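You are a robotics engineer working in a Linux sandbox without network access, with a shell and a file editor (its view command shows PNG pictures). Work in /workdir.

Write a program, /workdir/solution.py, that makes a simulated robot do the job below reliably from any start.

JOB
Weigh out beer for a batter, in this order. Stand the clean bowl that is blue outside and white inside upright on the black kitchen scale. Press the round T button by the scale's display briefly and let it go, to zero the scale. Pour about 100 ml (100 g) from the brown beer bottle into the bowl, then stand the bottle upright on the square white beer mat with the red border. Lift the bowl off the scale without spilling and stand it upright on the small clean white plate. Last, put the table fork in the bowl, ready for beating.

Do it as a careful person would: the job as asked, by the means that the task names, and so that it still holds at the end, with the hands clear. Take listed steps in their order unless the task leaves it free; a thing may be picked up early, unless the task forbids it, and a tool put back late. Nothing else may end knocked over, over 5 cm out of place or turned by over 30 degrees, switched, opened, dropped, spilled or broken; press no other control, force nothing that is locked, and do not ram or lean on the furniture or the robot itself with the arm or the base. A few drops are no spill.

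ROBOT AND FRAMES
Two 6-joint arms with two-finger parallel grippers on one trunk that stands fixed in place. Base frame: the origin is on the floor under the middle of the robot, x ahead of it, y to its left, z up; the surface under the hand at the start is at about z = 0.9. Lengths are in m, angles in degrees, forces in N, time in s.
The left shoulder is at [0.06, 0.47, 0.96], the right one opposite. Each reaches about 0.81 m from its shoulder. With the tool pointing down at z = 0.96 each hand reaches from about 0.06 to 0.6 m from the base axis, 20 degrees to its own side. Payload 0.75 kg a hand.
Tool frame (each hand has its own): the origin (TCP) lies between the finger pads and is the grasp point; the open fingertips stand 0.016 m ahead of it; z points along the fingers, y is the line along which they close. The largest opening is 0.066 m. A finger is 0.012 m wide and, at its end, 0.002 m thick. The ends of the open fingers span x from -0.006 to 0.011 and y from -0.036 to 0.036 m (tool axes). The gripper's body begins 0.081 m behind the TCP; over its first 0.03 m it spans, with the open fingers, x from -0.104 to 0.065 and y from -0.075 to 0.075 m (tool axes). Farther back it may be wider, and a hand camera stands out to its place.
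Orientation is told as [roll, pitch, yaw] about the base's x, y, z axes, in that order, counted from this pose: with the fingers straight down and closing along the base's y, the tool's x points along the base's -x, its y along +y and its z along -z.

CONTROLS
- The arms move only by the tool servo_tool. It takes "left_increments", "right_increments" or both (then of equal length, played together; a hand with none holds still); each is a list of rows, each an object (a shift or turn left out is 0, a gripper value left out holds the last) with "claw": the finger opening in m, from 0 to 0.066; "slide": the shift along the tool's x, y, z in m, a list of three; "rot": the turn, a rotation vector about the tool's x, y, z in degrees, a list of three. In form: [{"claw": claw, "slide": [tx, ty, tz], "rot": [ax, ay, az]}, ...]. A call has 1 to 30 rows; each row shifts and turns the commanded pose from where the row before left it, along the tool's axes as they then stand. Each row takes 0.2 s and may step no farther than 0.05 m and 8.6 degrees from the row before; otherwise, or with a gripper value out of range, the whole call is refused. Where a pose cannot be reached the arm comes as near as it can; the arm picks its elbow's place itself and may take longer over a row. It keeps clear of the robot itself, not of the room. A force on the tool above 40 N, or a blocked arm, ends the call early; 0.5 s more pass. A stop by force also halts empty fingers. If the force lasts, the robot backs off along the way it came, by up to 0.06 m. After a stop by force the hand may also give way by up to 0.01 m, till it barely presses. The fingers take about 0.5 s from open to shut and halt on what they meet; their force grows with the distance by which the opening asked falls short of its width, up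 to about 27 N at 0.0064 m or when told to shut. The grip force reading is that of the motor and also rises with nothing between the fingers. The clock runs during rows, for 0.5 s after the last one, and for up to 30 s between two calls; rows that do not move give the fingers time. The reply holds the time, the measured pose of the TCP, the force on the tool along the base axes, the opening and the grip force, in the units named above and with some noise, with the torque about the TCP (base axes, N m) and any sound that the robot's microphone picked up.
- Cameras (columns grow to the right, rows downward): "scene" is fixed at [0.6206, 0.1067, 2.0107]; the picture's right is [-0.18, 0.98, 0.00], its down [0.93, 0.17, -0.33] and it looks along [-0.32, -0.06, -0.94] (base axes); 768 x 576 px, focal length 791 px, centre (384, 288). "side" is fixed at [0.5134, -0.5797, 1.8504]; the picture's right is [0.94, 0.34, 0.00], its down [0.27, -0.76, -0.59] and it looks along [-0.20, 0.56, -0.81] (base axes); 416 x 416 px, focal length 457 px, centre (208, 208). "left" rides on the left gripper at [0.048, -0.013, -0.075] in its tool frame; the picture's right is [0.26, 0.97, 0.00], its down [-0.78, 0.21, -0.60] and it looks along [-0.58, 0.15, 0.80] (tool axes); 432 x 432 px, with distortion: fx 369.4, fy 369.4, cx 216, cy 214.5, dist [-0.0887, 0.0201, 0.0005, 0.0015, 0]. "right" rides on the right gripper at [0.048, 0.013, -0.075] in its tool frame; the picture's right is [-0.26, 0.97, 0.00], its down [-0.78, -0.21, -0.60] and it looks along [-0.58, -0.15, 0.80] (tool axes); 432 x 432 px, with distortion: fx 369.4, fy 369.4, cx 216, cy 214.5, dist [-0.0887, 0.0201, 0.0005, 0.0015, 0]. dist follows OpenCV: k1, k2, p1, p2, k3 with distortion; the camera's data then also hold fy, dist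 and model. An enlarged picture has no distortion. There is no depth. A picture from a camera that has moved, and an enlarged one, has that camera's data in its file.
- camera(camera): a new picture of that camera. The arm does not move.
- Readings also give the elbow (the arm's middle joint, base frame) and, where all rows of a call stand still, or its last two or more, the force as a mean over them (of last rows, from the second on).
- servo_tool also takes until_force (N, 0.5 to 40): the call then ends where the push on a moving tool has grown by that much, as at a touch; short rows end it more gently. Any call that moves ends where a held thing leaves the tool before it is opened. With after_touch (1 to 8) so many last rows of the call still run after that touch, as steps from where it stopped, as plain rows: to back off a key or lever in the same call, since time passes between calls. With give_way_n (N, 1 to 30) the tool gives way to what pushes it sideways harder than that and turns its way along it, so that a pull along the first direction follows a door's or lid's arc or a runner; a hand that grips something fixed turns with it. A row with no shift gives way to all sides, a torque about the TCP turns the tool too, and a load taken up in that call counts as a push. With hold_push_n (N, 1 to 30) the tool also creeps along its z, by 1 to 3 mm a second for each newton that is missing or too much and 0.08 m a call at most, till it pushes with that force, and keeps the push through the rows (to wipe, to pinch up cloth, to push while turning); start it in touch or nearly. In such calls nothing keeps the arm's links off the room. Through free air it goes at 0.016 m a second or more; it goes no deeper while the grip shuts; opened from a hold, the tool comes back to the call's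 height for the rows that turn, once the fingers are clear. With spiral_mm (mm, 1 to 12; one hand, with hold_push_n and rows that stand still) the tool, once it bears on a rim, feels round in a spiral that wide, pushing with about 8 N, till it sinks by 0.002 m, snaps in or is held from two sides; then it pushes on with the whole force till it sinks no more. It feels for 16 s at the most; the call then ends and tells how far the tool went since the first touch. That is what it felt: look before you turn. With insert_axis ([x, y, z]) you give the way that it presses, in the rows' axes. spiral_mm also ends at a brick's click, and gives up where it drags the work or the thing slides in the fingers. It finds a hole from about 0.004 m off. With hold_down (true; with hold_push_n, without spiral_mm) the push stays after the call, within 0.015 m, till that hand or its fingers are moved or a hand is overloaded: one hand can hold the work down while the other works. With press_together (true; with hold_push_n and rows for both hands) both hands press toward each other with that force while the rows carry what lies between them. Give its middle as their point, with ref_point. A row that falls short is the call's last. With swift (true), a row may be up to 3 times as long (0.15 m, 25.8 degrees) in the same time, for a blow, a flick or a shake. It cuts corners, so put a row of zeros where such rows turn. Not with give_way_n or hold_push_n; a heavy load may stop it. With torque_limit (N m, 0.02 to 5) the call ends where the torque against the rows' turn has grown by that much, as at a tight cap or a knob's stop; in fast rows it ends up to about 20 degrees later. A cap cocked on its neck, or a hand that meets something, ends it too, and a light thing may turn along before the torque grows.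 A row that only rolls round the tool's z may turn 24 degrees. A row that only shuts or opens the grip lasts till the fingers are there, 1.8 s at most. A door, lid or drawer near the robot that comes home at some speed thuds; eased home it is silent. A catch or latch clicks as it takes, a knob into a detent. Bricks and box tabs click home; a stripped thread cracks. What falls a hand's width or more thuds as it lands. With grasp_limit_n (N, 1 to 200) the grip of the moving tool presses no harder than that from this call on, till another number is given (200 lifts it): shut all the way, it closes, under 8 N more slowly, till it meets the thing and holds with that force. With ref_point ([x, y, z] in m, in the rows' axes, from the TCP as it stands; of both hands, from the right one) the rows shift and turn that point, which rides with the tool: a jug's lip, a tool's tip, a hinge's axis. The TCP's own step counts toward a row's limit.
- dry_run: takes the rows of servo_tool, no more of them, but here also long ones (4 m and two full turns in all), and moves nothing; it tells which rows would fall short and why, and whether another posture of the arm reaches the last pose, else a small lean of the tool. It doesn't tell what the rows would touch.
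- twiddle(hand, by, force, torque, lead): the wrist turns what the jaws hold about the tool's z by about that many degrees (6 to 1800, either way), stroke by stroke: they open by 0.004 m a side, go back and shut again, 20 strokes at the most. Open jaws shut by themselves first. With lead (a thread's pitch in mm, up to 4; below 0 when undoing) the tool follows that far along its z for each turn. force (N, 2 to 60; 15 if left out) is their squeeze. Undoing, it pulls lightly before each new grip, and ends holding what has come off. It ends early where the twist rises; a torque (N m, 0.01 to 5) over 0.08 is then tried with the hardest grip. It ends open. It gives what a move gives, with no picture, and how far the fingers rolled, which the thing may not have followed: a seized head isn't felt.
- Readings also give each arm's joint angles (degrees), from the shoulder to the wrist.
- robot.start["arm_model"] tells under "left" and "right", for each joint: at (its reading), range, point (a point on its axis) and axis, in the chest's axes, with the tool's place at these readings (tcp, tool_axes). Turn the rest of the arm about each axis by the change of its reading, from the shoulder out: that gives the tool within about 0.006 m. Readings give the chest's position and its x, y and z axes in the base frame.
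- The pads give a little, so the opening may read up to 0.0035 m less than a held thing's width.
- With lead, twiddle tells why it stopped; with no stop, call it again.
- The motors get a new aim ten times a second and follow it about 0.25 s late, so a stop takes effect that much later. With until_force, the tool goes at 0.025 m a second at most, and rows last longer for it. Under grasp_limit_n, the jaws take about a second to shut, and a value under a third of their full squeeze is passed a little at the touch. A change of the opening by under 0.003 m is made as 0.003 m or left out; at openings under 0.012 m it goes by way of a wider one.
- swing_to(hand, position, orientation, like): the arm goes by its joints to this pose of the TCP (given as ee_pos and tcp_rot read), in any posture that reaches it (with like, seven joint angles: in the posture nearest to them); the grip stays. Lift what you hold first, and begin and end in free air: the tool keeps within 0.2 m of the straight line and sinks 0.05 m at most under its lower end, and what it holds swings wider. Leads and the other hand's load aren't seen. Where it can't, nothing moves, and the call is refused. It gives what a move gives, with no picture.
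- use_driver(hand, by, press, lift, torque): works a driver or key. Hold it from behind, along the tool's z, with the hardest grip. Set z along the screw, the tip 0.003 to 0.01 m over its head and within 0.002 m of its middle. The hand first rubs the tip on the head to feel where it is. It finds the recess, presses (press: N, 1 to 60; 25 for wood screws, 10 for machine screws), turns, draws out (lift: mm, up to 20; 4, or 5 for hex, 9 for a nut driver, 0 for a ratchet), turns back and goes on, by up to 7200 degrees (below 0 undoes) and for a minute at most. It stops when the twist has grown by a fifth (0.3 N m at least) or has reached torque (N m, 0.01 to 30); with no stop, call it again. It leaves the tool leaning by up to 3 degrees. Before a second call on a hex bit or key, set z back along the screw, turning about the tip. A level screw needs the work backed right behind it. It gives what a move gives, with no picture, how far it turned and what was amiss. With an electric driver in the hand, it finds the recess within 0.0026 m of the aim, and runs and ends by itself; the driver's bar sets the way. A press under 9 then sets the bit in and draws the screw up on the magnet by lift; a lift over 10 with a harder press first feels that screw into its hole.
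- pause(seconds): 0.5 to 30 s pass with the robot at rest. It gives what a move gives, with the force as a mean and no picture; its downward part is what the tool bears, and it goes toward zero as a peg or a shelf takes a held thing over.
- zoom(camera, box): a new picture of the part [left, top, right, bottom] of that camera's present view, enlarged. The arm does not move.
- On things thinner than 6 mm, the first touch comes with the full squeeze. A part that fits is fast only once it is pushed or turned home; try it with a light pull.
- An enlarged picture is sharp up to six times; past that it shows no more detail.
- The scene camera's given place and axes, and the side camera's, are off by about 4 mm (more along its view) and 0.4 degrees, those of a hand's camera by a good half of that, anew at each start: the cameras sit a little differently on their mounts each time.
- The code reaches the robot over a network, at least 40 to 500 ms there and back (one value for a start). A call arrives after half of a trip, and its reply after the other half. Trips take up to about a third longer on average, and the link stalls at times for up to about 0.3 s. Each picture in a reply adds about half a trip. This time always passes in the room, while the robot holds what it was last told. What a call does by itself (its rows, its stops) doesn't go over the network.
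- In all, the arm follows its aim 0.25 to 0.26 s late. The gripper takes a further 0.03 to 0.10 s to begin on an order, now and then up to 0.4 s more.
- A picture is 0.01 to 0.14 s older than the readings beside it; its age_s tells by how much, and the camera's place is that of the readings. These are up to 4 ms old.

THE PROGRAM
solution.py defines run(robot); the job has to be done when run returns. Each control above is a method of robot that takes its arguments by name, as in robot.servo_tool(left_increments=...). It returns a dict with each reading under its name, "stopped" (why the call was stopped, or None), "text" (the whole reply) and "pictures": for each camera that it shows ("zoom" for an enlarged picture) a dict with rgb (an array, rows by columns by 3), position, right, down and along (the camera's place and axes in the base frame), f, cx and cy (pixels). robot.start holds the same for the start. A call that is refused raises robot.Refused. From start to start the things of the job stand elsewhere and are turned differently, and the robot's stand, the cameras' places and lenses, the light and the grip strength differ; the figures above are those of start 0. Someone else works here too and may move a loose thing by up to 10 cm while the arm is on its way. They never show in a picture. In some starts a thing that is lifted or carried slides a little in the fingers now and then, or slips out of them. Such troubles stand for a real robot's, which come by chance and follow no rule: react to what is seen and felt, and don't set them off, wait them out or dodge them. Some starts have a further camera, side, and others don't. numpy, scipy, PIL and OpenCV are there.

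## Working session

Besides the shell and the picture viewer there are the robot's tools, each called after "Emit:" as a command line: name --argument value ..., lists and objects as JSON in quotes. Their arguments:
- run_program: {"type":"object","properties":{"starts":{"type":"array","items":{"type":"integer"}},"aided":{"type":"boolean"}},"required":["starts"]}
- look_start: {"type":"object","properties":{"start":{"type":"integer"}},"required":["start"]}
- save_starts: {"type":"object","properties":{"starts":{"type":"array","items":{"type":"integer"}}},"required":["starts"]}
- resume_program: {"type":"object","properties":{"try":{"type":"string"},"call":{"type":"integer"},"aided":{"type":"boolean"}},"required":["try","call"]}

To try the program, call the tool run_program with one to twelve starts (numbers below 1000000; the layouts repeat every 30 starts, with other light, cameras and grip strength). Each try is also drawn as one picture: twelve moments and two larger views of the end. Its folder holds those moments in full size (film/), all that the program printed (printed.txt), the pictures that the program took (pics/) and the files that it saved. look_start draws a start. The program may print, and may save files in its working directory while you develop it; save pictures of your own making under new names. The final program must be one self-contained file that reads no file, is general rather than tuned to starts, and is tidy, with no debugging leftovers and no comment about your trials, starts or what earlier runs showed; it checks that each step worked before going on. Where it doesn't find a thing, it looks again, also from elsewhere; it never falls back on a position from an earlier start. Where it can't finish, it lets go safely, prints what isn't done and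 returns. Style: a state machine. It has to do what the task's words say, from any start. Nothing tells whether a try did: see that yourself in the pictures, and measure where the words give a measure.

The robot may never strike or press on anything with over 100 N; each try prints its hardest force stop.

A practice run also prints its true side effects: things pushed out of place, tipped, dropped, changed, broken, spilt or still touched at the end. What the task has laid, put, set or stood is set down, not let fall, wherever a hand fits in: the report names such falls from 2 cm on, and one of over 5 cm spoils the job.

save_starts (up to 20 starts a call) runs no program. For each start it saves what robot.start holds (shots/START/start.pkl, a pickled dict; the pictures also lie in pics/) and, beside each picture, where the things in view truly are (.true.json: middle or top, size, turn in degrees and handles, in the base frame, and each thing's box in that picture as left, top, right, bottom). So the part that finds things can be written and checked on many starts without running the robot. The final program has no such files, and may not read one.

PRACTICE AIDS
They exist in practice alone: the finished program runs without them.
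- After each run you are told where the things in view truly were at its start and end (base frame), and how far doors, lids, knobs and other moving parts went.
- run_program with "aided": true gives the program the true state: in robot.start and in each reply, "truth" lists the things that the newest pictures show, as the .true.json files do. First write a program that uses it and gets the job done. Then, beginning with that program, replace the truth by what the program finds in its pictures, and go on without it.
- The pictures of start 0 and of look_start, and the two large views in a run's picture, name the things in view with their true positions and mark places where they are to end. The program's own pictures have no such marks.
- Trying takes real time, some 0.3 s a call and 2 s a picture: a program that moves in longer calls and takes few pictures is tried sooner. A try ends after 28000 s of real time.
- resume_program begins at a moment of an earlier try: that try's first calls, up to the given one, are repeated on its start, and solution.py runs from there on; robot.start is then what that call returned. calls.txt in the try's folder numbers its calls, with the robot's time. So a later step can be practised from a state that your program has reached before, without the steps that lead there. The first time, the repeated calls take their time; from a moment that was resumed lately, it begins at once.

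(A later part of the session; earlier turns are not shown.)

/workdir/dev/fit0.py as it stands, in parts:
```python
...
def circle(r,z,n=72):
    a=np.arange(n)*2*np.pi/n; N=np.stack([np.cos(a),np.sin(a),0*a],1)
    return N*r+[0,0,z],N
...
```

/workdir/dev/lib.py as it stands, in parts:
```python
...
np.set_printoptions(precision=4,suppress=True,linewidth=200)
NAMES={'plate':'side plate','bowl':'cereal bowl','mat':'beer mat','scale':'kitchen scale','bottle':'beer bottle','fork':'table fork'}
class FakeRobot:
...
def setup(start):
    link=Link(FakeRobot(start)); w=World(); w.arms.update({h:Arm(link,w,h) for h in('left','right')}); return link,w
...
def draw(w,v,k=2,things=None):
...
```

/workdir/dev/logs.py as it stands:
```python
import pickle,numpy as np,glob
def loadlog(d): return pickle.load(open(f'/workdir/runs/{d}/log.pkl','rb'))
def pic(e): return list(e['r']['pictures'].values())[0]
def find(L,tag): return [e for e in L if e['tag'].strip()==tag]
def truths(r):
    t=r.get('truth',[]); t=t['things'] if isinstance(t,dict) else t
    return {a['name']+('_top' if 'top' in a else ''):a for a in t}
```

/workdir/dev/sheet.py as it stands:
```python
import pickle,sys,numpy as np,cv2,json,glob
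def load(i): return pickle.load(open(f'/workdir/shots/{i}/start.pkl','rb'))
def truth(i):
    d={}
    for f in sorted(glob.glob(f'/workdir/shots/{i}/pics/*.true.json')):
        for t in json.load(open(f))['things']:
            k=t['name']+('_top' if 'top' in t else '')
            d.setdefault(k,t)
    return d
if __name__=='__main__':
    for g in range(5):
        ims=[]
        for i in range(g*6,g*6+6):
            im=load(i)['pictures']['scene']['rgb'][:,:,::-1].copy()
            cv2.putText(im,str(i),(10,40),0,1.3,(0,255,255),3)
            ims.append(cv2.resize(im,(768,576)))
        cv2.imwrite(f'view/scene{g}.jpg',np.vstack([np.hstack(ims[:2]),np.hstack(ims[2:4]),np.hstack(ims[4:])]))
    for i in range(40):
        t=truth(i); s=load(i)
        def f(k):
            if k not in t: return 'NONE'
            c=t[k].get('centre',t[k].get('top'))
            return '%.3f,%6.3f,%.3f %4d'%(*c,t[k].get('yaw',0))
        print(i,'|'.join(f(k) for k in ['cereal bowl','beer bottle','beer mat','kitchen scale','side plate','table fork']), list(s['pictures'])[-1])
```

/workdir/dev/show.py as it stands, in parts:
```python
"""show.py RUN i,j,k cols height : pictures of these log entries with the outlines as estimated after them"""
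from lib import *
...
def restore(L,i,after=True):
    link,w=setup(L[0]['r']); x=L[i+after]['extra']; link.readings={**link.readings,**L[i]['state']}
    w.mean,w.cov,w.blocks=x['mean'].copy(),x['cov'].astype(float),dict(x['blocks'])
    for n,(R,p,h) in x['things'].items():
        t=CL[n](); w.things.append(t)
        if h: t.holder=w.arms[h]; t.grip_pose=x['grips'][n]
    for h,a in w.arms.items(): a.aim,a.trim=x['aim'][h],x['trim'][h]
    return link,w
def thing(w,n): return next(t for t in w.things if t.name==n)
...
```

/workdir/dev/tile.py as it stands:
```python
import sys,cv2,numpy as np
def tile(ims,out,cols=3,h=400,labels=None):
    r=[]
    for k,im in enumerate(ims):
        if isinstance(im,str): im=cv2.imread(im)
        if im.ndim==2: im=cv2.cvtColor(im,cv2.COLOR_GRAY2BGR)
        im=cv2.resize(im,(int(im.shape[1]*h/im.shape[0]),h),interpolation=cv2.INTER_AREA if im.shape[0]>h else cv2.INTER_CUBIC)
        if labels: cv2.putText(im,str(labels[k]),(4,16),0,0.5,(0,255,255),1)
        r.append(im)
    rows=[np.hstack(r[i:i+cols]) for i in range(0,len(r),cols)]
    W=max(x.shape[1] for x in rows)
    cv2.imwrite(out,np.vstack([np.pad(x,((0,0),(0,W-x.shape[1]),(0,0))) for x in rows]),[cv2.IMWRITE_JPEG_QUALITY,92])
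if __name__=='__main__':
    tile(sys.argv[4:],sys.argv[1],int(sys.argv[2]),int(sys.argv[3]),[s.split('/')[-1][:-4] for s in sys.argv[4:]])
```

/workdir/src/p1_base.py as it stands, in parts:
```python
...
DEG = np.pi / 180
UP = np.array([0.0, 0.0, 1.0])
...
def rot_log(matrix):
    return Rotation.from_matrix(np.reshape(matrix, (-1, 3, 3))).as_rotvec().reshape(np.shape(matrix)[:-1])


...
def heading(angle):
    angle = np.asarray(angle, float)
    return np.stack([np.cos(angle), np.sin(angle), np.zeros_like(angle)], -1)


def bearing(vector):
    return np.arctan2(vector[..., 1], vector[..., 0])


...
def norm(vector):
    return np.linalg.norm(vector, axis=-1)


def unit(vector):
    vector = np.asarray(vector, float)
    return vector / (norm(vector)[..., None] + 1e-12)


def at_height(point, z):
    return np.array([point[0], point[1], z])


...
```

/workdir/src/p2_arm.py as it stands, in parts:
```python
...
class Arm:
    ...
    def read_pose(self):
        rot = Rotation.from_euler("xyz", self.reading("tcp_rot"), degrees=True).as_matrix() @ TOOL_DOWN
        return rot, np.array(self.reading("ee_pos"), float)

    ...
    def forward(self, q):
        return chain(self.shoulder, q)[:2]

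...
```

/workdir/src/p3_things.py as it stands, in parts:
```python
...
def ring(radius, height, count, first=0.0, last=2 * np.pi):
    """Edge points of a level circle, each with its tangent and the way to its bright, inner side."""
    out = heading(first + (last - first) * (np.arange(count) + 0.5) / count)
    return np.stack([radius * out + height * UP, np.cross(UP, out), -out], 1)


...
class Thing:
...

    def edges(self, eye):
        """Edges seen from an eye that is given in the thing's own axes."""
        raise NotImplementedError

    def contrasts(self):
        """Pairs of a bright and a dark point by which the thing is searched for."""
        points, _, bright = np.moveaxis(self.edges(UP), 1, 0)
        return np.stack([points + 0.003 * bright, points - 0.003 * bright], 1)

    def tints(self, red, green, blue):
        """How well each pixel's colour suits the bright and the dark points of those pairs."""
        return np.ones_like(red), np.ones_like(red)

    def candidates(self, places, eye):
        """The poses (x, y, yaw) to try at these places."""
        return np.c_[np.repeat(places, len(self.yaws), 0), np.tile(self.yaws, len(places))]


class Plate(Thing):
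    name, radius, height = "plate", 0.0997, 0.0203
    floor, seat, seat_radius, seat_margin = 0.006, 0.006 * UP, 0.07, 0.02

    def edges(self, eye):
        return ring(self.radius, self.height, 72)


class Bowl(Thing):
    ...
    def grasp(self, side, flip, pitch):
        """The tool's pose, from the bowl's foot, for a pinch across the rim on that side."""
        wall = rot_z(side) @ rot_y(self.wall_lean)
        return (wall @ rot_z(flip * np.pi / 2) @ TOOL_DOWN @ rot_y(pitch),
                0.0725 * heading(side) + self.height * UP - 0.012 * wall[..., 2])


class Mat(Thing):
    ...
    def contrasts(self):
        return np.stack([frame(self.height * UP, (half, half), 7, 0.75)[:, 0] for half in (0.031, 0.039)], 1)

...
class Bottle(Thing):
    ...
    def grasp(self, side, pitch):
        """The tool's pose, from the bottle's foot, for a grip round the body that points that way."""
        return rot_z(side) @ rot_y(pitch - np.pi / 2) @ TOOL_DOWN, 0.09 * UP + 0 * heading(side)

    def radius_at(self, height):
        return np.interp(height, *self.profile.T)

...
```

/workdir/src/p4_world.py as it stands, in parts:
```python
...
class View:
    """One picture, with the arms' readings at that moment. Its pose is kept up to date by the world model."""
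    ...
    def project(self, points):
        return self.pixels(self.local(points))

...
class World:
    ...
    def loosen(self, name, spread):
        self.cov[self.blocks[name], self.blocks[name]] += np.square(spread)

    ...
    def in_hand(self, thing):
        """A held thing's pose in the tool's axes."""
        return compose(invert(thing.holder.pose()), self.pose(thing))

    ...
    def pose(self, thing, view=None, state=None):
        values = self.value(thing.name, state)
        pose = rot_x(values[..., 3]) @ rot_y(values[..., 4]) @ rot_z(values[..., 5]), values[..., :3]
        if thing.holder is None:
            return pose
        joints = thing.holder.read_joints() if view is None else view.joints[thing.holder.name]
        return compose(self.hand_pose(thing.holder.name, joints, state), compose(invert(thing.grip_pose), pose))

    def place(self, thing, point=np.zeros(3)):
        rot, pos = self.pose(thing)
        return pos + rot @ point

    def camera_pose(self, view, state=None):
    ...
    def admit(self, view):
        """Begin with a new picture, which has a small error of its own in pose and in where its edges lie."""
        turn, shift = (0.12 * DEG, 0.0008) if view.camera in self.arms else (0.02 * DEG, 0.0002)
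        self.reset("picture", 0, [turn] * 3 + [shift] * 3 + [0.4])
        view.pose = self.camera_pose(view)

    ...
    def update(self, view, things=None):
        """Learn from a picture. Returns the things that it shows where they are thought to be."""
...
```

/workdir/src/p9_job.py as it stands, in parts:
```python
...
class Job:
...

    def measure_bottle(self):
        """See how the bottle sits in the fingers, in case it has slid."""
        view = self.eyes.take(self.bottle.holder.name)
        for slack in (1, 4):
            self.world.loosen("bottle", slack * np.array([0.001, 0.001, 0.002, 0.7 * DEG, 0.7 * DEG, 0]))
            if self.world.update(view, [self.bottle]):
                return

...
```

View /workdir/view/a.jpg

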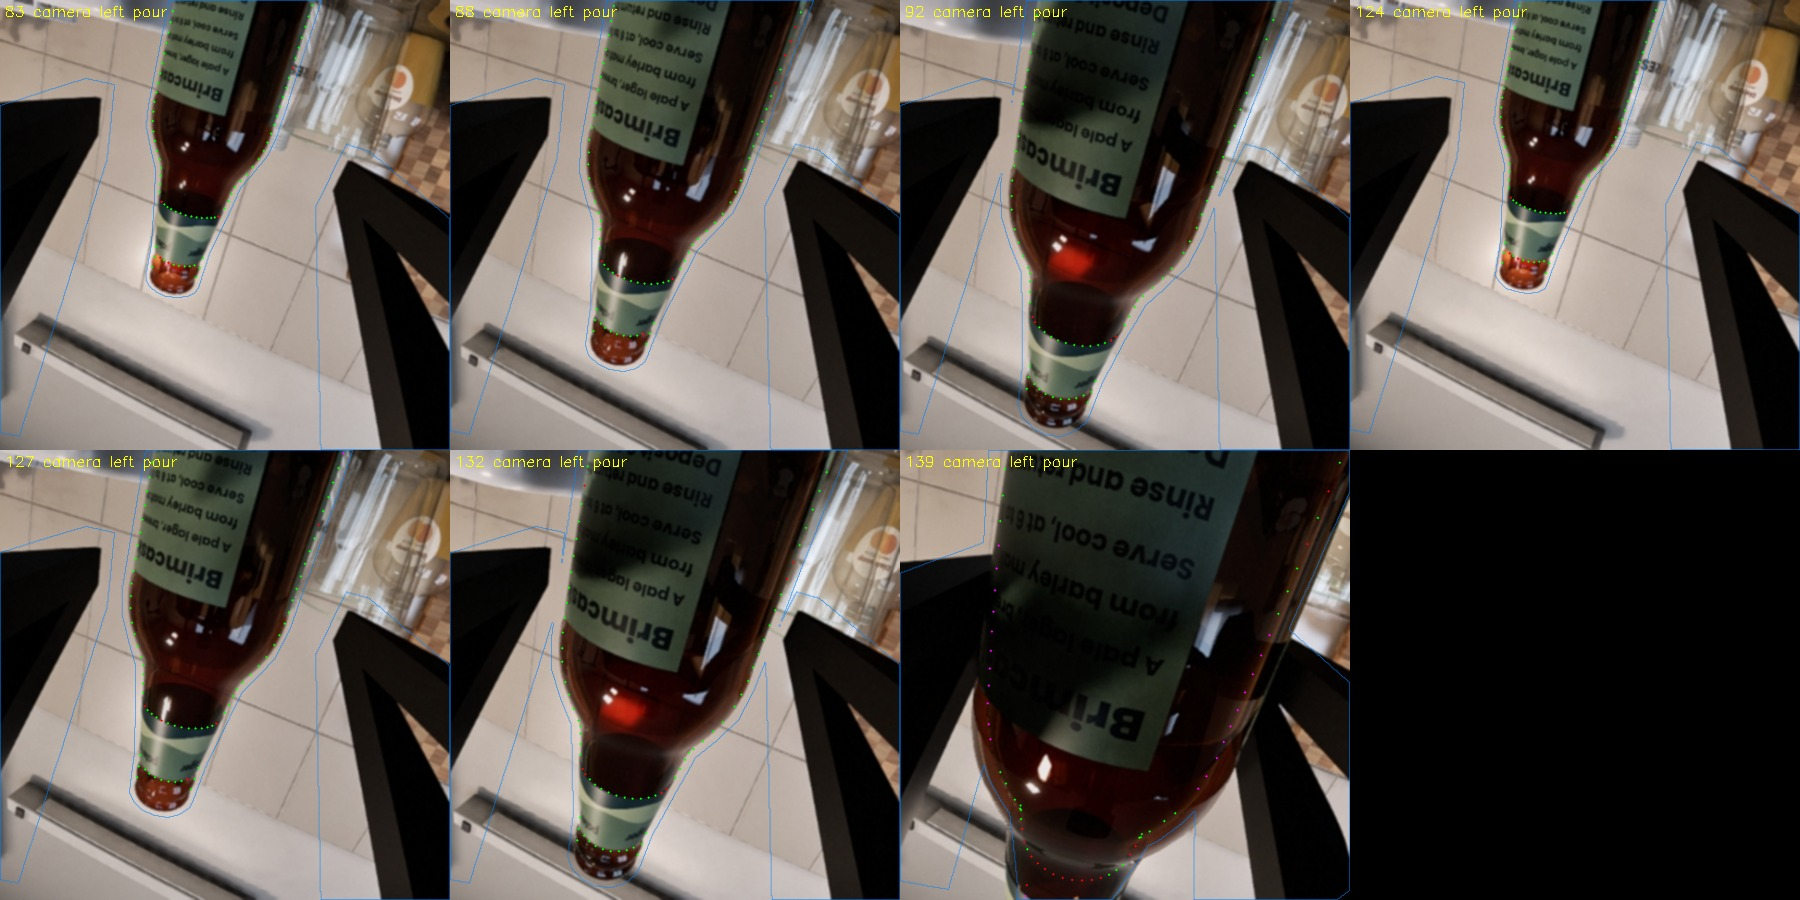

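```bash
cd /workdir; export OMP_NUM_THREADS=1; cat > dev/pourlog.py <<'E'
from lib import *
def pourlog(run,step=1):
    L=loadlog(run); out=[]
    for i,e in enumerate(L[:-1]):
        if e['extra'] and 'dose' in e['extra']['stack'] and e['r'].get('pictures'):
            x=L[i+1]['extra']; T=truths(e['r']); b=T.get('beer bottle'); R,p,h=x['things']['bottle']; R,p,h=e['extra']['things']['bottle']
            rim=x['things']['bowl'][1]+.0685*UP; m=(p+R[:,2]*.207-rim)*1000
            out.append(f"{i}:{e['state']['time_s']:.0f}s {e['extra']['tilt']:.1f}/{np.degrees(np.arccos(R[2,2])):.0f}/{b['tilt'] if b else '-'} {x['grams']}g"+(f" m{m.round().astype(int)}"+(f" d{((p+R[:,2]*.1035-b['centre'])*1000).round().astype(int)}" if b else '') if len(out)%6==0 else ''))
    print(run,' | '.join(out).replace('  ',' '))
for r in sys.argv[1:]: pourlog(r)
E
python3 dev/pourlog.py 008_start0 008_start2 008_start5; python3 dev/show.py 008_start2 'range(184,195)' 4 300 raw
```

```text
008_start0 94:174s 50.0/48/48 0g m[ 9 30 144] d[1 0 1] | 96:175s 53.0/51/51 0g | 98:176s 56.0/54/54 0g | 100:177s 59.0/57/56 0g | 102:178s 62.0/60/60 0g | 104:179s 65.0/63/62 0g | 106:180s 68.0/66/66 0g m[ 4 16 108] d[1 0 1] | 108:181s 71.0/69/68 0g | 110:182s 73.5/71/71 0g | 112:182s 75.5/73/73 0g | 114:183s 77.2/75/74 0g | 116:184s 78.6/76/76 0g | 118:185s 79.8/78/78 0g m[ 5 17 90] d[1 0 2] | 120:186s 81.1/79/79 0g | 122:187s 82.3/81/80 0g | 124:188s 83.6/82/82 0g | 126:189s 84.8/83/83 0g | 128:190s 86.1/84/84 0g | 130:190s 87.3/86/85 0g m[ 7 18 80] d[1 0 2] | 132:191s 88.6/87/87 4g | 134:192s 89.8/88/88 15g | 136:193s 91.1/89/89 27g | 138:194s 92.0/90/90 42g | 140:195s 92.4/91/91 58g | 142:196s 92.4/91/90 71g m[ 7 17 77] d[1 0 1] | 144:196s 92.4/91/90 79g | 146:197s 92.6/91/90 84g | 148:198s 92.7/91/90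 89g | 150:199s 92.7/91/90 92g | 152:200s 92.8/91/91 92g | 153:200s 92.8/91/91 96g m[ 8 16 78] d[1 0 2] | 156:204s 82.8/81/81 99g
008_start2 147:254s 50.0/47/48 0g m[ 8 34 149] d[ 2 -10  5] | 149:255s 53.0/50/51 0g | 151:256s 56.0/53/54 0g | 153:257s 59.0/56/57 0g | 155:258s 62.0/59/59 0g | 157:259s 65.0/62/63 0g | 159:260s 68.0/65/66 0g m[ 2 16 115] d[ 1 -11  3] | 161:260s 71.0/68/69 0g | 163:261s 73.5/71/71 0g | 165:262s 75.5/73/74 0g | 167:263s 77.2/75/75 0g | 169:264s 78.6/76/76 0g | 171:265s 79.8/77/78 0g m[ 3 14 90] d[ 2 -11  1] | 173:266s 81.1/79/80 0g | 175:267s 82.3/80/81 0g | 177:268s 83.6/81/82 0g | 179:269s 84.8/83/83 0g | 181:270s 86.1/84/85 0g | 183:270s 87.3/85/86 2g m[ 4 15 75] d[ 2 -10 -1] | 185:271s 88.6/87/87 12g | 187:272s 89.8/88/89 29g | 189:273s 90.6/89/90 44g | 191:274s 91.0/90/90 44g | 192:274s 91.0/90/90 44g | 213:306s 50.0/47/47 71g m[ 7 35 152] d[ 3 -10  5] | 215:307s 53.0/50/50 71g | 217:308s 56.0/54/53 71g | 219:308s 59.0/57/56 71g | 221:309s 62.0/59/59 71g | 223:310s 64.2/62/62 71g | 225:311s 66.2/64/63 71g m[ 4 21 117] d[ 2 -12  2] | 227:312s 67.9/66/65 71g | 229:313s 69.5/67/67 71g | 231:314s 71.0/69/68 71g | 233:315s 72.3/70/69 71g | 235:316s 73.6/71/71 71g | 237:317s 74.8/72/72 71g m[ 4 20 102] d[ 2 -12  1] | 239:317s 75.9/74/73 71g | 241:318s 77.0/74/74 71g | 243:319s 78.0/75/75 71g | 245:320s 78.9/76/75 71g | 247:321s 79.8/78/77 71g | 249:322s 80.6/78/78 71g m[ 4 19 93] d[ 3 -12  0] | 251:323s 81.4/79/79 71g | 253:324s 82.2/80/79 71g | 255:325s 82.9/80/80 71g | 257:326s 83.7/81/81 71g | 259:326s 84.4/82/82 71g | 261:327s 85.2/83/82 71g m[ 5 18 89] d[ 2 -12 -1] | 263:328s 85.9/84/83 71g | 265:329s 86.7/84/84 71g | 267:330s 87.4/85/84 71g | 269:331s 88.2/86/85 71g | 271:332s 88.9/87/86 71g | 273:333s 89.7/87/87 71g m[ 4 18 83] d[ 3 -12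 -1] | 275:334s 90.4/88/87 71g | 277:334s 91.2/89/89 71g | 279:335s 91.9/90/89 71g | 281:336s 92.7/90/90 73g | 283:337s 93.2/91/91 78g | 285:338s 93.4/91/91 84g m[ 5 19 79] d[ 3 -12 -2] | 287:339s 93.4/91/91 90g | 289:340s 93.4/91/91 94g | 291:341s 93.4/91/91 98g | 294:344s 83.4/81/81 100g
008_start5 93:182s 50.0/48/48 0g m[ 7 31 144] d[ 2 -9 1] | 95:183s 53.0/51/51 0g | 97:184s 56.0/54/54 0g | 99:186s 59.0/56/56 0g | 101:187s 62.0/60/59 0g | 103:188s 65.0/63/62 0g | 105:189s 68.0/66/66 0g m[ 3 16 105] d[ 3 -10 -1] | 107:190s 71.0/69/68 0g | 109:192s 73.5/71/71 0g | 111:193s 75.5/73/73 0g | 113:194s 77.2/75/75 0g | 115:195s 78.6/76/76 0g | 117:197s 79.8/78/78 0g m[ 5 17 87] d[ 3 -9 -2] | 119:198s 81.1/79/78 0g | 121:199s 82.3/80/80 0g | 123:200s 83.6/82/81 0g | 125:201s 84.8/83/83 0g | 127:203s 86.1/84/84 0g | 129:204s 87.3/85/85 0g m[ 5 16 75] d[ 2 -9 -4] | 131:205s 88.6/87/86 6g | 133:206s 89.8/88/87 19g | 135:208s 91.1/89/89 32g | 137:209s 92.1/90/90 32g | 138:209s 92.1/90/90 57g | 140:210s 92.1/90/90 70g m[ 5 15 72] d[ 3 -9 -4] | 142:212s 92.7/91/91 78g | 144:213s 92.8/91/90 86g | 146:214s 92.8/91/90 91g | 148:215s 92.9/91/90 91g | 149:215s 92.9/91/90 96g | 152:219s 82.9/81/81 98g m[ 5 14 88] d[ 3 -9 -3]
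```

View /workdir/view/a.jpg

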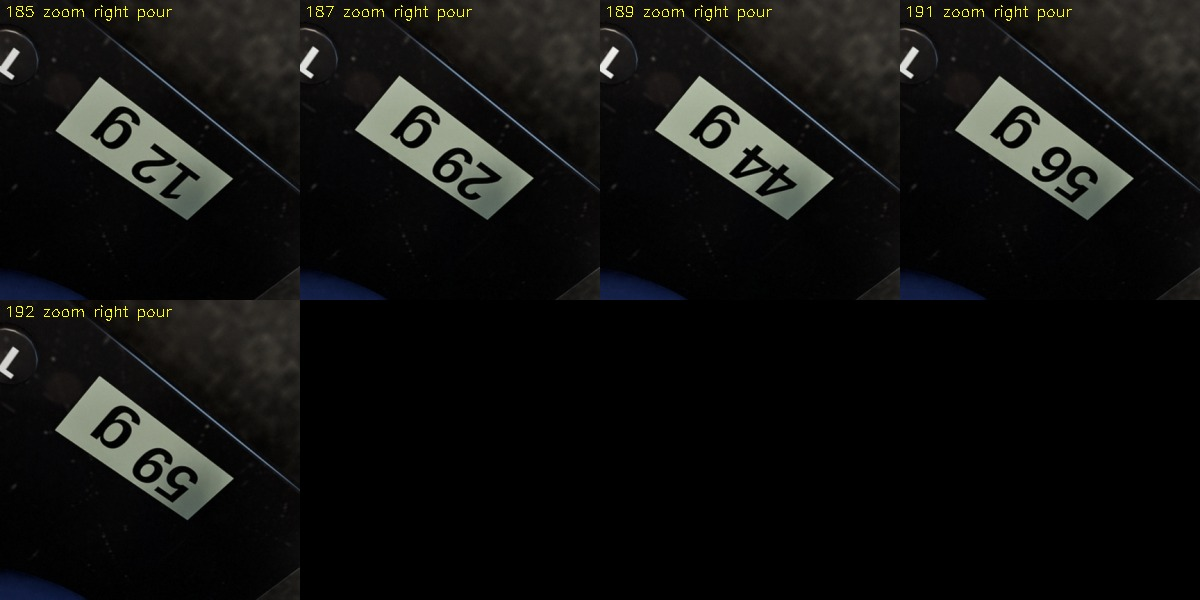

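```bash
cd /workdir; export OMP_NUM_THREADS=1; cat dev/mkglyph.py dev/t18.py dev/t19.py; cat > dev/inhand.py <<'E'
from show import *
H={'bowl':.034,'bottle':.1035,'fork':.007}
def inhand(run,n,step=3):
    L=loadlog(run); link,w=setup(L[0]['r']); k=0; last=None
    for i,e in enumerate(L[:-1]):
        x=e['extra']
        if not x or n not in x['things'] or NAMES[n] not in truths(e['r']) or e['r'].get('pictures'): continue
        R,p,h=x['things'][n]
        nxt=L[i+1]['extra']['things'].get(n,(0,0,None))[2]
        if not h and not nxt: continue
        h=h or nxt
        if 'left_ee_pos' not in e['r']: continue
        k+=1
        if 'dose' in x['stack'] and k%8: continue
        a=truths(e['r'])[NAMES[n]]; link.readings={**link.readings,**e['state']}; w.mean,w.blocks=x['mean'],x['blocks']
        Rh,ph=w.arms[h].pose(); 
        print(i,e['state']['time_s'],'/'.join(x['stack'][-5:-2]),h[0],'true',((a['centre']-ph)@Rh*1000).round(),'est',((p+R[:,2]*H[n]-ph)@Rh*1000).round(),'tilt',a['tilt'],round(np.degrees(np.arccos(R[2,2]))),'z',a['foot_top_z'][0],'w',e['state'][h+'_width'],'sag',round((w.arms[h].forward(L[i+1]['extra']['aim'][h])[1][2]-w.arms[h].read_pose()[1][2])*1000),e['r'].get('heard',''))
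inhand(sys.argv[1],sys.argv[2])
E
python3 dev/inhand.py 008_start2 bottle; python3 dev/inhand.py 008_start5 bottle;python3 dev/inhand.py 008_start0 bottle
```

```text
import pickle,numpy as np,cv2,sys,os
ims,lab=pickle.load(open('dev/disp.pkl','rb'))
data=[(ims[k],t) for k,t in {6:'333',9:'0',10:'0',12:'0',13:'12',14:'29',15:'67',16:'84',17:'93',18:'99',21:'102'}.items()]
if os.path.exists('dev/disp2.pkl'): data+=pickle.load(open('dev/disp2.pkl','rb'))
G={}
for im,t in data:
    n=len(t); W=.556*n+.889; em=min(21,51/W)
    for k,ch in enumerate(t+'g'):
        cu,cv=((k+.5)*.556-W/2,0) if ch!='g' else (W/2-.305,.19)
        u,v=np.meshgrid((np.arange(40)-19.5)*.556/40,(np.arange(56)-27.5)*.556/40)
        c=cv2.remap(im,(((u+cu)*em+30)*4-.5).astype('f'),(((v+cv)*em-2.2+12)*4-.5).astype('f'),1); c=cv2.resize(c,(10,14),interpolation=cv2.INTER_AREA)
        lo,hi=np.percentile(c,[8,92]); G.setdefault(ch,[]).append(np.clip((hi-c)/(hi-lo),0,1))
five=''' .#######.
 +#######.
 +#+      
 +#+      
 ##++++.  
 ########.
 ##+..+##+
       +##
       .##
       .##
.++    +##
.##+..+##+
 +######+ 
  .++++.  '''.split('\n')
rows=[]
for r in range(14):
    rows.append('|'.join(''.join(' .+#'[int(x*3.99)] for x in np.mean(G[ch],0)[r]) if ch in G else five[r] for ch in '0123456789g')+'|')
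print('\n'.join(rows))
from t16 import *
L=loadlog('004_start0'); link,w,th,T=survey(0,L)
for e in find(L,'cam right cal')[:6]: w.update(view_of(link,w,e))
w.put(th['bowl'],[.427,-.04,.918],0,.004); w.things.remove(th['bottle'])
ims=[];lab=[]
u,v=np.meshgrid(np.arange(-.03,.03,.00025)+.000125,np.arange(-.012,.012,.00025)+.000125)
P=th['scale'].display+np.stack([-v,-u,0*u],-1)
for d in('005_start0','007_start0'):
  for e in loadlog(d)[1:]:
    if not e['r'].get('pictures') or 'left' in e['tag']: continue
    if d[2]=='7' and any(k in e['tag'] for k in('t5','t6','t7','t80','t82','t84')): continue
    vw=view_of(link,w,e); seen=w.update(vw)
    if th['scale'] in seen:
        im=sample(vw.rgb[...,1],vw.project(placed(w.pose(th['scale']),P.reshape(-1,3)))).reshape(u.shape); ims.append(im); lab.append(e['tag'])
pickle.dump((ims,lab),open('dev/disp.pkl','wb')); print(lab)
tile([i.astype(np.uint8) for i in ims],'view/a.jpg',5,144)
from t16 import *
L=loadlog('004_start0'); link,w,th,T=survey(0,L)
for e in find(L,'cam right cal')[:6]: w.update(view_of(link,w,e))
w.put(th['bowl'],[.427,-.04,.918],0,.004); w.things.remove(th['bottle']); out=[]
for d in('005_start0','007_start0'):
  for e in loadlog(d)[1:]:
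    if not e['r'].get('pictures') or 'left' in e['tag'] or 't5' in e['tag'] or 't6' in e['tag'] or 't7' in e['tag']: continue
    vw=view_of(link,w,e); seen=w.update(vw)
    if th['scale'] in seen: out.append((e['tag'],read_display(vw,w.pose(th['scale']))))
print(out)
# mast
c=load(0)['pictures']['scene']; v=View('scene',c,w.arms); d=v.given[0]@np.r_[(np.array([408,58])-v.centre)/v.focal,1]
for z in(.87,.9,.92): print(v.given[1]+d*(z-v.given[1][2])/d[2])
95 181.8 take_bottle/take/grip l true [-13.   2.  -3.] est [-13.   1.  -3.] tilt 0 0 z 0.9 w 0.0563 sag 7 
96 183.3 shift/move/follow l true [-13.   2.  -3.] est [-2.  1. -3.] tilt 2 0 z 0.909 w 0.0563 sag 47 
97 185.6 take/settle/follow l true [42.  2. 12.] est [33. -3.  7.] tilt 1 4 z 0.9 w 0.0403 sag 40 
98 186.6 take/settle/follow l true [42.  2. 12.] est [-12.  -0.  -3.] tilt 2 1 z 0.9 w 0.0399 sag 34 
136 237.2 take_bottle/take/grip l true [-13.   2.  -5.] est [-13.   1.  -4.] tilt 0 0 z 0.9 w 0.0552 sag 10 
137 238.8 shift/move/follow l true [-13.   2.  -5.] est [-1. -1. -3.] tilt 2 0 z 0.911 w 0.0552 sag 48 
138 240.5 take/settle/follow l true [-9.  2. -9.] est [23. -1.  5.] tilt 3 4 z 0.944 w 0.0542 sag 49 
140 242.4 pour/travel/follow l true [ -9.   2. -10.] est [ 7. 29. 46.] tilt 6 3 z 0.969 w 0.0544 sag 39 
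141 249.1 watch/travel/follow l true [ -8.   2. -10.] est [-14.   1.  -1.] tilt 6 1 z 0.97 w 0.0542 sag 38 
145 250.5 pour/move/follow l true [-9.  2. -9.] est [-21.  -0.  -5.] tilt 4 2 z 0.967 w 0.0542 sag 38 
146 254.2 pour/tilt_through/follow l true [-7.  2. -9.] est [ 1. 36.  1.] tilt 48 1 z 0.961 w 0.0544 sag 18 
156 258.7 dose/tilt_through/follow l true [-7.  1. -9.] est [-19.   0.  -5.] tilt 62 59 z 0.973 w 0.0544 sag 14 
172 266.1 dose/tilt_through/follow l true [-7. -0. -9.] est [-19.  -0.  -5.] tilt 80 77 z 0.995 w 0.0542 sag 26 
188 273.4 dose/tilt_through/follow l true [-7. -0. -9.] est [-17.  -2.  -5.] tilt 90 88 z 1.015 w 0.0542 sag 33 
193 280.5 pour/tilt_through/follow l true [-9.  2. -9.] est [  9. -31.  -2.] tilt 4 90 z 0.968 w 0.0542 sag 36 
194 281.5 recover/let_go/grip l true [-9.  2. -9.] est [-17.  -1.  -5.] tilt 4 1 z 0.968 w 0.0542 sag 36 
195 283.3 shift/move/follow l true [-9.  2. -9.] est [-17.  -1.  -5.] tilt 4 1 z 0.969 w 0.0542 sag 36 
200 290.3 park/travel/follow l true [ -8.   2. -10.] est [-16.  -1.  -4.] tilt 5 1 z 0.97 w 0.0542 sag 34 
206 293.5 pour/travel/follow l true [ -9.   2. -10.] est [-17.   1.  -7.] tilt 5 1 z 0.97 w 0.0542 sag 35 
207 300.2 watch/travel/follow l true [ -9.   2. -10.] est [-18.  -2.  -4.] tilt 5 1 z 0.971 w 0.0542 sag 35 
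211 301.7 pour/move/follow l true [ -8.   2. -10.] est [-18.  -0.  -3.] tilt 5 1 z 0.971 w 0.0542 sag 34 
212 305.5 pour/tilt_through/follow l true [-8.  1. -9.] est [-3. 37. -4.] tilt 47 1 z 0.965 w 0.0542 sag 16 
226 312.1 dose/tilt_through/follow l true [-7.  1. -9.] est [-20.  -1.  -5.] tilt 65 64 z 0.977 w 0.0542 sag 18 
242 319.2 dose/tilt_through/follow l true [ -7.   1. -10.] est [-18.  -1.  -5.] tilt 75 74 z 0.994 w 0.0542 sag 20 
258 326.4 dose/tilt_through/follow l true [-8. -0. -9.] est [-19.  -1.  -4.] tilt 82 81 z 1.011 w 0.0542 sag 21 
274 333.6 dose/tilt_through/follow l true [-8.  1. -9.] est [-19.  -1.  -5.] tilt 87 87 z 1.025 w 0.0542 sag 23 
290 340.6 dose/tilt_through/follow l true [-8. -0. -9.] est [-18.  -1.  -5.] tilt 91 91 z 1.033 w 0.0542 sag 23 
295 349.5 pour/tilt_through/follow l true [ -6.   2. -13.] est [  2. -30.   0.] tilt 6 81 z 0.965 w 0.0529 sag 36 
298 353.1 watch/travel/follow l true [ -6.   3. -13.] est [-19.  -1.  -6.] tilt 6 2 z 0.966 w 0.0529 sag 36 
299 357.8 stand/travel/follow l true [ -6.   2. -12.] est [ -39. -319.   98.] tilt 6 2 z 0.948 w 0.0529 sag 8 
300 358.9 stand/settle/follow l true [ -5.   2. -12.] est [-25.  -3.  -7.] tilt 5 3 z 0.942 w 0.0529 sag 3 
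301 359.9 stand/settle/follow l true [ -6.   2. -13.] est [-22.   1.  -7.] tilt 5 1 z 0.938 w 0.0529 sag 3 
303 361.5 stand/move/follow l true [ -6.   2. -13.] est [-48.   1. -12.] tilt 4 0 z 0.909 w 0.0529 sag 2 
304 363.8 stand/move/follow l true [ -6.   2. -11.] est [-28.   1. -10.] tilt 2 0 z 0.901 w 0.0529 sag -15 
305 365.0 bottle_to_mat/stand/relax l true [ -6.   2. -12.] est [-19.  -1.  -7.] tilt 2 2 z 0.901 w 0.0531 sag 0 
306 367.0 stand/let_go/grip l true [-6.  2. -7.] est [-19.  -1.  -7.] tilt 0 2 z 0.902 w 0.0659 sag 0 
82 163.1 take_bottle/take/grip l true [-13.   1.  -6.] est [-13.   1.  -5.] tilt 0 0 z 0.9 w 0.0563 sag 8 
83 164.8 shift/move/follow l true [-13.   0.  -7.] est [ 6. -1. -1.] tilt 2 0 z 0.919 w 0.0563 sag 39 
84 166.5 take/settle/follow l true [-13.   1.  -7.] est [15. -0.  3.] tilt 2 3 z 0.948 w 0.0563 sag 40 
86 169.1 pour/travel/follow l true [-13.   2.  -7.] est [  3. 104.  11.] tilt 3 2 z 0.966 w 0.0563 sag 41 
87 176.1 watch/travel/follow l true [-13.   2.  -6.] est [-10.   2.   1.] tilt 4 0 z 0.97 w 0.0563 sag 36 
91 178.1 pour/move/follow l true [-13.   1.  -7.] est [-18.   0.  -1.] tilt 4 1 z 0.972 w 0.0563 sag 29 
92 182.0 pour/tilt_through/follow l true [-12.   3.  -6.] est [-5. 42. -3.] tilt 48 1 z 0.96 w 0.0563 sag 16 
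94 183.2 dose/tilt_through/follow l true [-13.   3.  -6.] est [-22.   3.  -2.] tilt 51 48 z 0.958 w 0.0563 sag 17 
110 193.0 dose/tilt_through/follow l true [-11.   2.  -7.] est [-22.  -3.  -1.] tilt 73 71 z 0.983 w 0.0563 sag 19 
126 202.6 dose/tilt_through/follow l true [-11.   2.  -6.] est [-20.  -1.  -1.] tilt 84 83 z 1.005 w 0.0563 sag 25 
143 212.7 dose/tilt_through/follow l true [-11.   2.  -6.] est [-20.  -1.  -1.] tilt 90 91 z 1.024 w 0.0563 sag 25 
153 225.2 pour/tilt_through/follow l true [-13.   2.  -7.] est [  4. -30.   5.] tilt 4 81 z 0.971 w 0.0563 sag 30 
156 229.2 watch/travel/follow l true [-13.   1.  -7.] est [-21.  -1.  -0.] tilt 4 1 z 0.971 w 0.0563 sag 30 
157 233.8 stand/travel/follow l true [-13.  -2.  -6.] est [ -59. -230.  179.] tilt 4 1 z 0.953 w 0.0563 sag 6 
158 235.1 stand/settle/follow l true [-13.  -1.  -6.] est [-27.  -6.  -1.] tilt 3 3 z 0.947 w 0.0563 sag 3 
159 236.2 stand/settle/follow l true [-12.  -1.  -7.] est [-23.  -0.  -2.] tilt 3 2 z 0.944 w 0.0563 sag 3 
161 237.9 stand/move/follow l true [-12.  -2.  -6.] est [-50.  -2.  -5.] tilt 3 1 z 0.914 w 0.0563 sag 2 
162 240.4 stand/move/follow l true [-14.  -2.  -6.] est [-36.   0.  -4.] tilt 0 0 z 0.902 w 0.0564 sag -9 
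163 241.7 bottle_to_mat/stand/relax l true [-14.  -2.  -8.] est [-21.  -0.  -1.] tilt 0 2 z 0.902 w 0.0541 sag 1 
164 243.0 stand/let_go/grip l true [-15.  -3.  -9.] est [-22.  -2.  -1.] tilt 0 2 z 0.902 w 0.066 sag 2 
83 157.3 take_bottle/take/grip l true [-14.   2.  -4.] est [-14.   1.  -3.] tilt 0 0 z 0.9 w 0.0568 sag 9 
84 158.8 shift/move/follow l true [-14.   1.  -5.] est [ 5. -0.  1.] tilt 2 0 z 0.918 w 0.0568 sag 40 
85 160.4 take/settle/follow l true [-14.   2.  -4.] est [16. -0.  2.] tilt 1 3 z 0.95 w 0.0568 sag 42 
87 162.4 pour/travel/follow l true [-15.   0.  -5.] est [ 4. 79. 10.] tilt 0 0 z 0.971 w 0.0568 sag 39 
88 169.4 watch/travel/follow l true [-15.   0.  -4.] est [-11.   1.  -3.] tilt 1 0 z 0.975 w 0.0568 sag 35 
92 170.7 pour/move/follow l true [-14.   0.  -4.] est [-14.   0.  -3.] tilt 1 1 z 0.975 w 0.0568 sag 35 
93 174.5 pour/tilt_through/follow l true [-14.  -1.  -4.] est [ 6. 43. -4.] tilt 48 1 z 0.966 w 0.0568 sag 17 
95 175.4 dose/tilt_through/follow l true [-13.  -1.  -4.] est [-16.   4.  -4.] tilt 51 48 z 0.966 w 0.0568 sag 17 
111 182.5 dose/tilt_through/follow l true [-15.  -2.  -5.] est [-16.  -0.  -4.] tilt 73 71 z 0.99 w 0.0568 sag 16 
127 189.5 dose/tilt_through/follow l true [-14.  -1.  -5.] est [-15.  -1.  -4.] tilt 84 83 z 1.012 w 0.0568 sag 21 
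143 196.5 dose/tilt_through/follow l true [-15.  -1.  -4.] est [-15.   0.  -3.] tilt 90 91 z 1.03 w 0.0568 sag 20 
157 209.1 pour/tilt_through/follow l true [-15.   0.  -5.] est [  6. -30.   2.] tilt 1 81 z 0.978 w 0.0568 sag 31 
160 212.6 watch/travel/follow l true [-15.   1.  -4.] est [-15.  -0.  -3.] tilt 1 1 z 0.978 w 0.0568 sag 31 
161 217.1 stand/travel/follow l true [-16.   1.  -6.] est [ -21. -318.   52.] tilt 3 1 z 0.965 w 0.0568 sag 8 
162 218.3 stand/settle/follow l true [-15.   1.  -6.] est [-24.  -3.  -1.] tilt 2 3 z 0.956 w 0.0568 sag 4 
163 219.3 stand/settle/follow l true [-16.   2.  -6.] est [-17.   1.  -5.] tilt 1 1 z 0.954 w 0.0568 sag 3 
165 220.9 stand/move/follow l true [-15.   1.  -6.] est [-43.  -0.  -4.] tilt 1 0 z 0.925 w 0.0568 sag 2 
166 223.2 stand/move/follow l true [-15.   1.  -6.] est [-38.  -1.  -8.] tilt 0 1 z 0.902 w 0.0568 sag -2 
167 224.4 bottle_to_mat/stand/relax l true [-14.   2.  -6.] est [-14.   0.  -3.] tilt 0 0 z 0.902 w 0.0568 sag 0 
168 226.4 stand/let_go/grip l true [-14.   1.  -6.] est [-14.  -0.  -3.] tilt 0 1 z 0.902 w 0.066 sag 0 
```

```bash
cd /workdir; export OMP_NUM_THREADS=1; python3 - <<'E'
s=open('src/p3_things.py').read()
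a=s.index("    def edges(self, eye):\n        facing, rise"); b=s.index("    def contrasts(self):\n        label")
s=s[:a]+'''    def edges(self, eye):
        facing, rise = bearing(eye), np.arctan2(eye[2] - 0.12, norm(eye[:2]))
        parts = []
        if rise > -35 * DEG:
            parts.append(ring(self.radius_at(self.collar[0]), self.collar[0], 14, facing - 1.1, facing + 1.1))
            parts[0][:, 2] = UP + 0.5 * parts[0][:, 2]
        if -35 * DEG < rise < 60 * DEG:
            parts.append(ring(self.radius_at(self.collar[1]), self.collar[1], 8, facing - 0.9, facing + 0.9))
            parts[1][:, 2] = -UP
        if rise < 35 * DEG:
            heights = np.r_[np.linspace(0.03, 0.108, 14), np.linspace(0.11, 0.152, 18), np.linspace(0.186, 0.2, 3)]
            radii = self.radius_at(heights)
            slopes = (self.radius_at(heights + 0.002) - self.radius_at(heights - 0.002)) / 0.004
            grazing = (radii + slopes * (eye[2] - heights)) / norm(eye[:2])
            for side in (-1, 1):
                out = heading(facing + side * np.arccos(np.clip(grazing, -1, 1)))
                outline = np.stack([radii[:, None] * out + heights[:, None] * UP, UP + slopes[:, None] * out, out], 1)
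                parts.append(outline[np.abs(grazing) < 0.8])
        return np.vstack(parts)

'''+s[b:]
open('src/p3_things.py','w').write(s)
E
cat > dev/t21.py <<'E'
from show import *
ims=[];lab=[]
for run in sys.argv[1:]:
    L=loadlog(run)
    idx=[i for i,e in enumerate(L) if e['extra'] and 'measure_bottle' in e['extra']['stack']]
    for i in idx[:1]+idx[-1:]:
        link,w=restore(L,idx[0],False); link.readings={**link.readings,**L[i]['state']}; b=thing(w,'bottle')
        v=View(L[i]['kw']['camera'],pic(L[i]),w.arms); w.admit(v); ims.append(draw(w,v,2,[b])); lab.append(f'{run} {i} before')
        a=truths(L[i]['r'])['beer bottle']
        def rep(): R,p=w.pose(b); Rh=b.holder.pose()[0]; return ((p+R[:,2]*.1035-a['centre'])@Rh*1000).round(),round(np.degrees(np.arccos(R[2,2]))),a['tilt'],rot_log(w.in_hand(b)[0]@b.grasp(0.,10*DEG)[0])/DEG
        r0=rep(); w.loosen("bottle", 2*np.array([0.001, 0.001, 0.002, 0.7 * DEG, 0.7 * DEG, 0])); ok=w.update(v,[b]); print(run,i,r0,bool(ok),rep())
        ims.append(draw(w,v,2,[b])); lab.append('after')
tile(ims,'view/a.jpg',4,450,lab)
E
python3 dev/t21.py 008_start0 008_start2 008_start5
```

```text
008_start0 86 (array([-0., -2.,  2.]), 0, 1, array([14.0798, -0.0589,  2.2359])) True (array([-3., -2.,  3.]), 1, 1, array([14.0423,  0.9983,  2.4342]))
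008_start0 159 (array([ 1., -0.,  2.]), 1, 1, array([14.0798, -0.0589,  2.2359])) True (array([1., 0., 2.]), 1, 1, array([14.0424, -0.2153,  2.4478]))
008_start2 139 (array([-4., -2.,  4.]), 0, 3, array([-129.9458,    0.1402,  -22.9195])) True (array([-5., -2.,  2.]), 1, 3, array([-130.1003,    0.2604,  -22.0398]))
008_start2 297 (array([-7., -2.,  8.]), 2, 6, array([-129.9458,    0.1402,  -22.9195])) True (array([-8., -2.,  3.]), 5, 6, array([-129.3287,   -0.2123,  -26.446 ]))
008_start5 85 (array([-1., -1.,  2.]), 0, 2, array([121.1282,   0.3721,  21.683 ])) True (array([-5., -3.,  6.]), 1, 2, array([121.225 ,   0.3473,  21.1308]))
008_start5 155 (array([-0., -2.,  2.]), 2, 4, array([121.1282,   0.3721,  21.683 ])) True (array([-4., -2.,  4.]), 0, 4, array([121.3606,   1.1769,  20.2807]))
```

View /workdir/view/a.jpg

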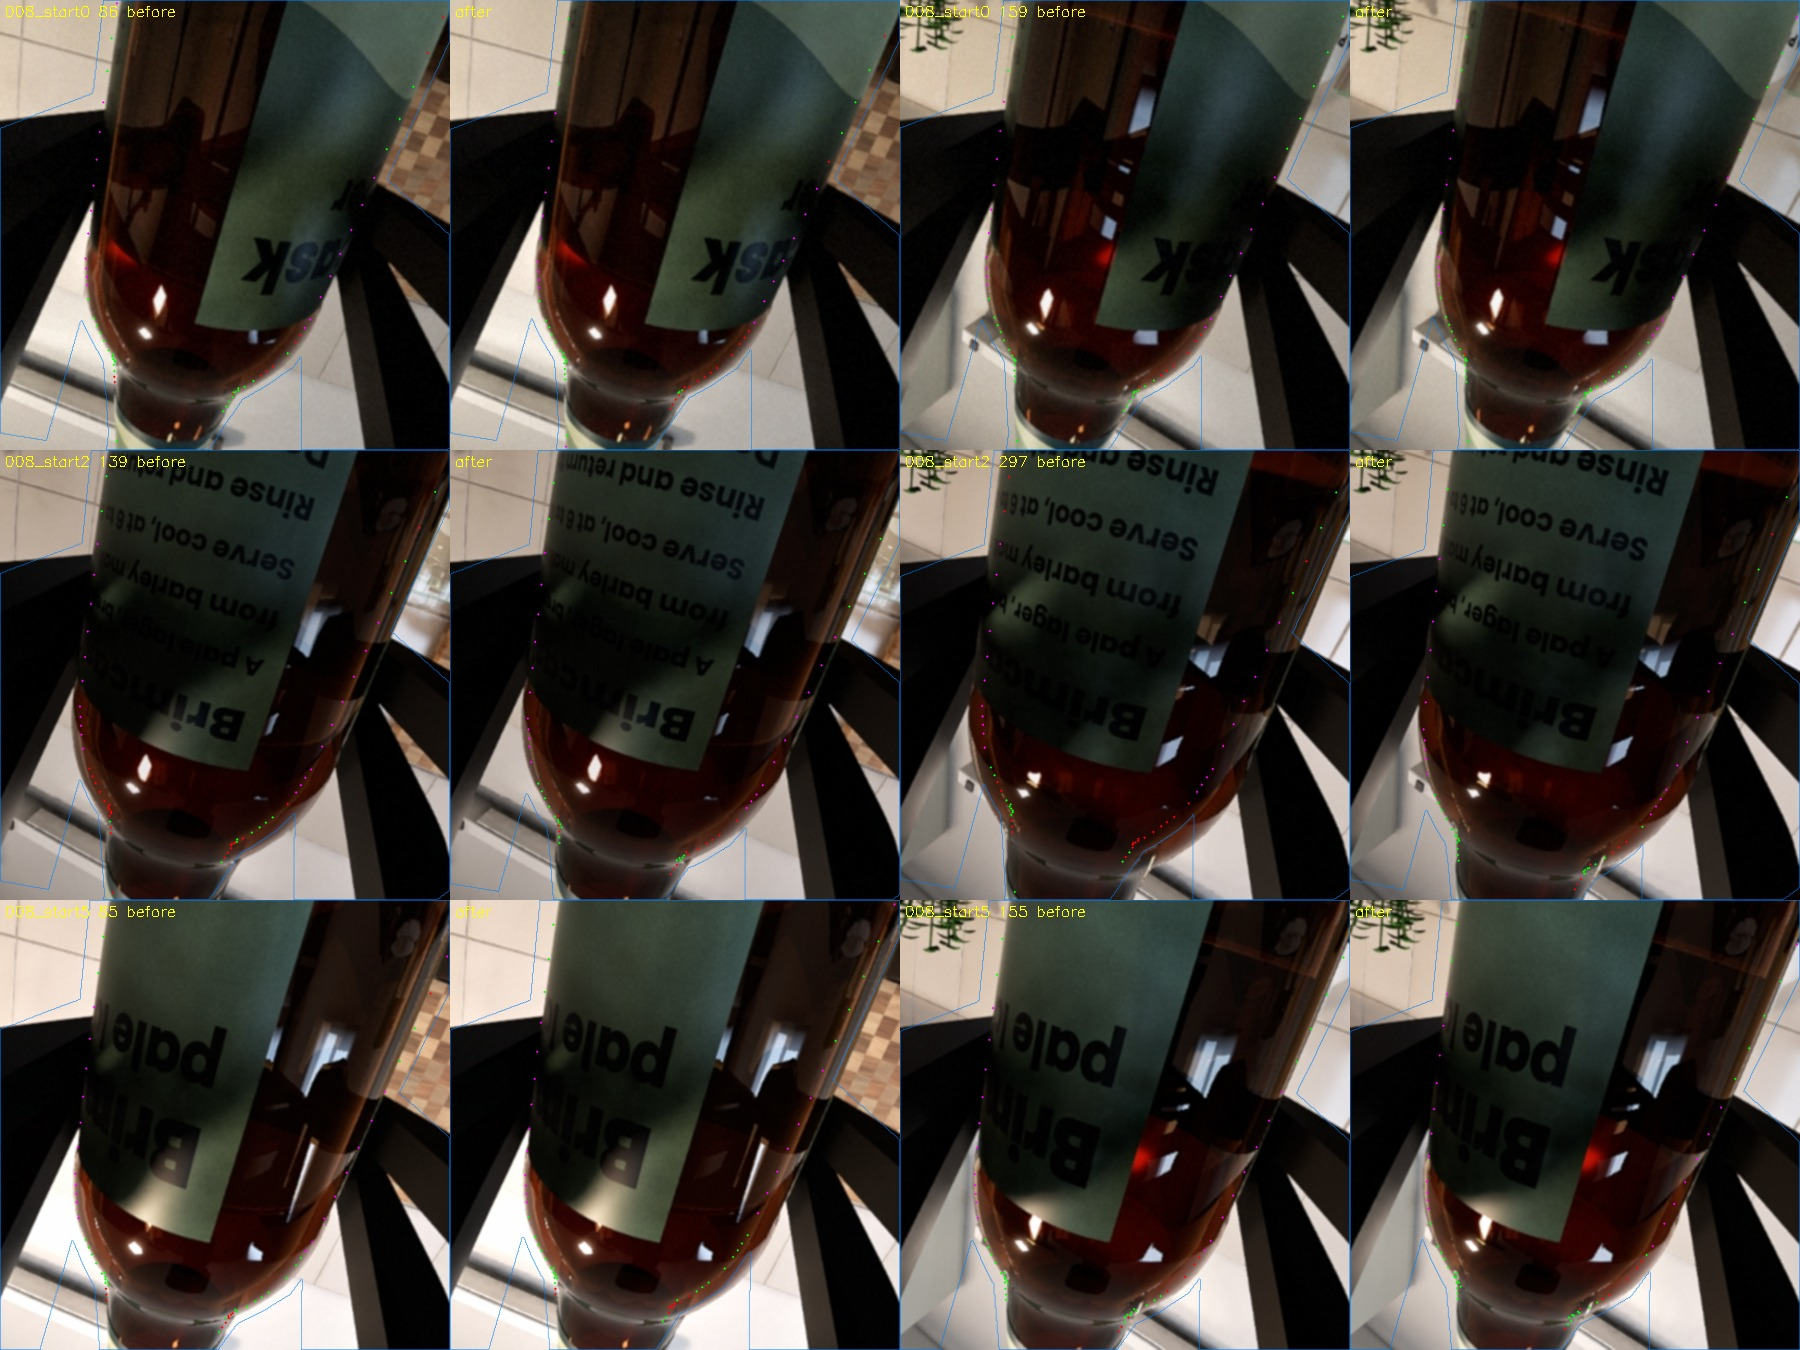

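```bash
cd /workdir; export OMP_NUM_THREADS=1; cat > dev/t22.py <<'E'
from show import *
ims=[];lab=[]
hs=np.arange(.06,.215,.0002); xs=np.arange(-.04,.04,.0002)
for run in sys.argv[1:]:
    L=loadlog(run)
    idx=[i for i,e in enumerate(L) if e['extra'] and 'take_bottle' in e['extra']['stack'] and e['kw'].get('camera')=='left'][:3]
    for i in idx[:2]:
        link,w=restore(L,i); b=thing(w,'bottle'); v=View('left',pic(L[i]),w.arms); v.pose=w.camera_pose(v)
        p=w.place(b); p[2]=.9; f=unit(at_height(v.pose[1]-p,0)); s=np.cross(UP,f)
        # unroll: for silhouette use plane through the axis; draw predicted silhouette on it
        P=p+hs[::-1,None,None]*UP+xs[None,:,None]*s
        px=v.project(P).astype('f'); im=cv2.remap(pic(L[i])['rgb'][:,:,::-1],px[...,0],px[...,1],cv2.INTER_CUBIC)
        im=(255*(im/255)**.6).astype(np.uint8)
        E=b.edges(v.pose[1]-p)[:,0]
        extra=np.vstack([ring(.0295,h,15,bearing(f)-1,bearing(f)+1)[:,0] for h in(.1,.105)])
        for k,q in enumerate(np.vstack([E,extra])+p):
            d=q-v.pose[1]; t=((p-v.pose[1])@f)/(d@f); r=v.pose[1]+t*d-p
            cv2.circle(im,(int((r@s+.04)/.0002),int((hs[-1]-r[2])/.0002)),1,(0,255,0) if k<len(E) else (0,255,255),-1)
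        ims.append(im); lab.append(f'{run} {i} z{v.pose[1][2]:.3f}')
tile(ims,'view/a.jpg',6,775,lab)
E
python3 dev/t22.py 008_start0 008_start2 008_start5
```

```text
(no output)
```

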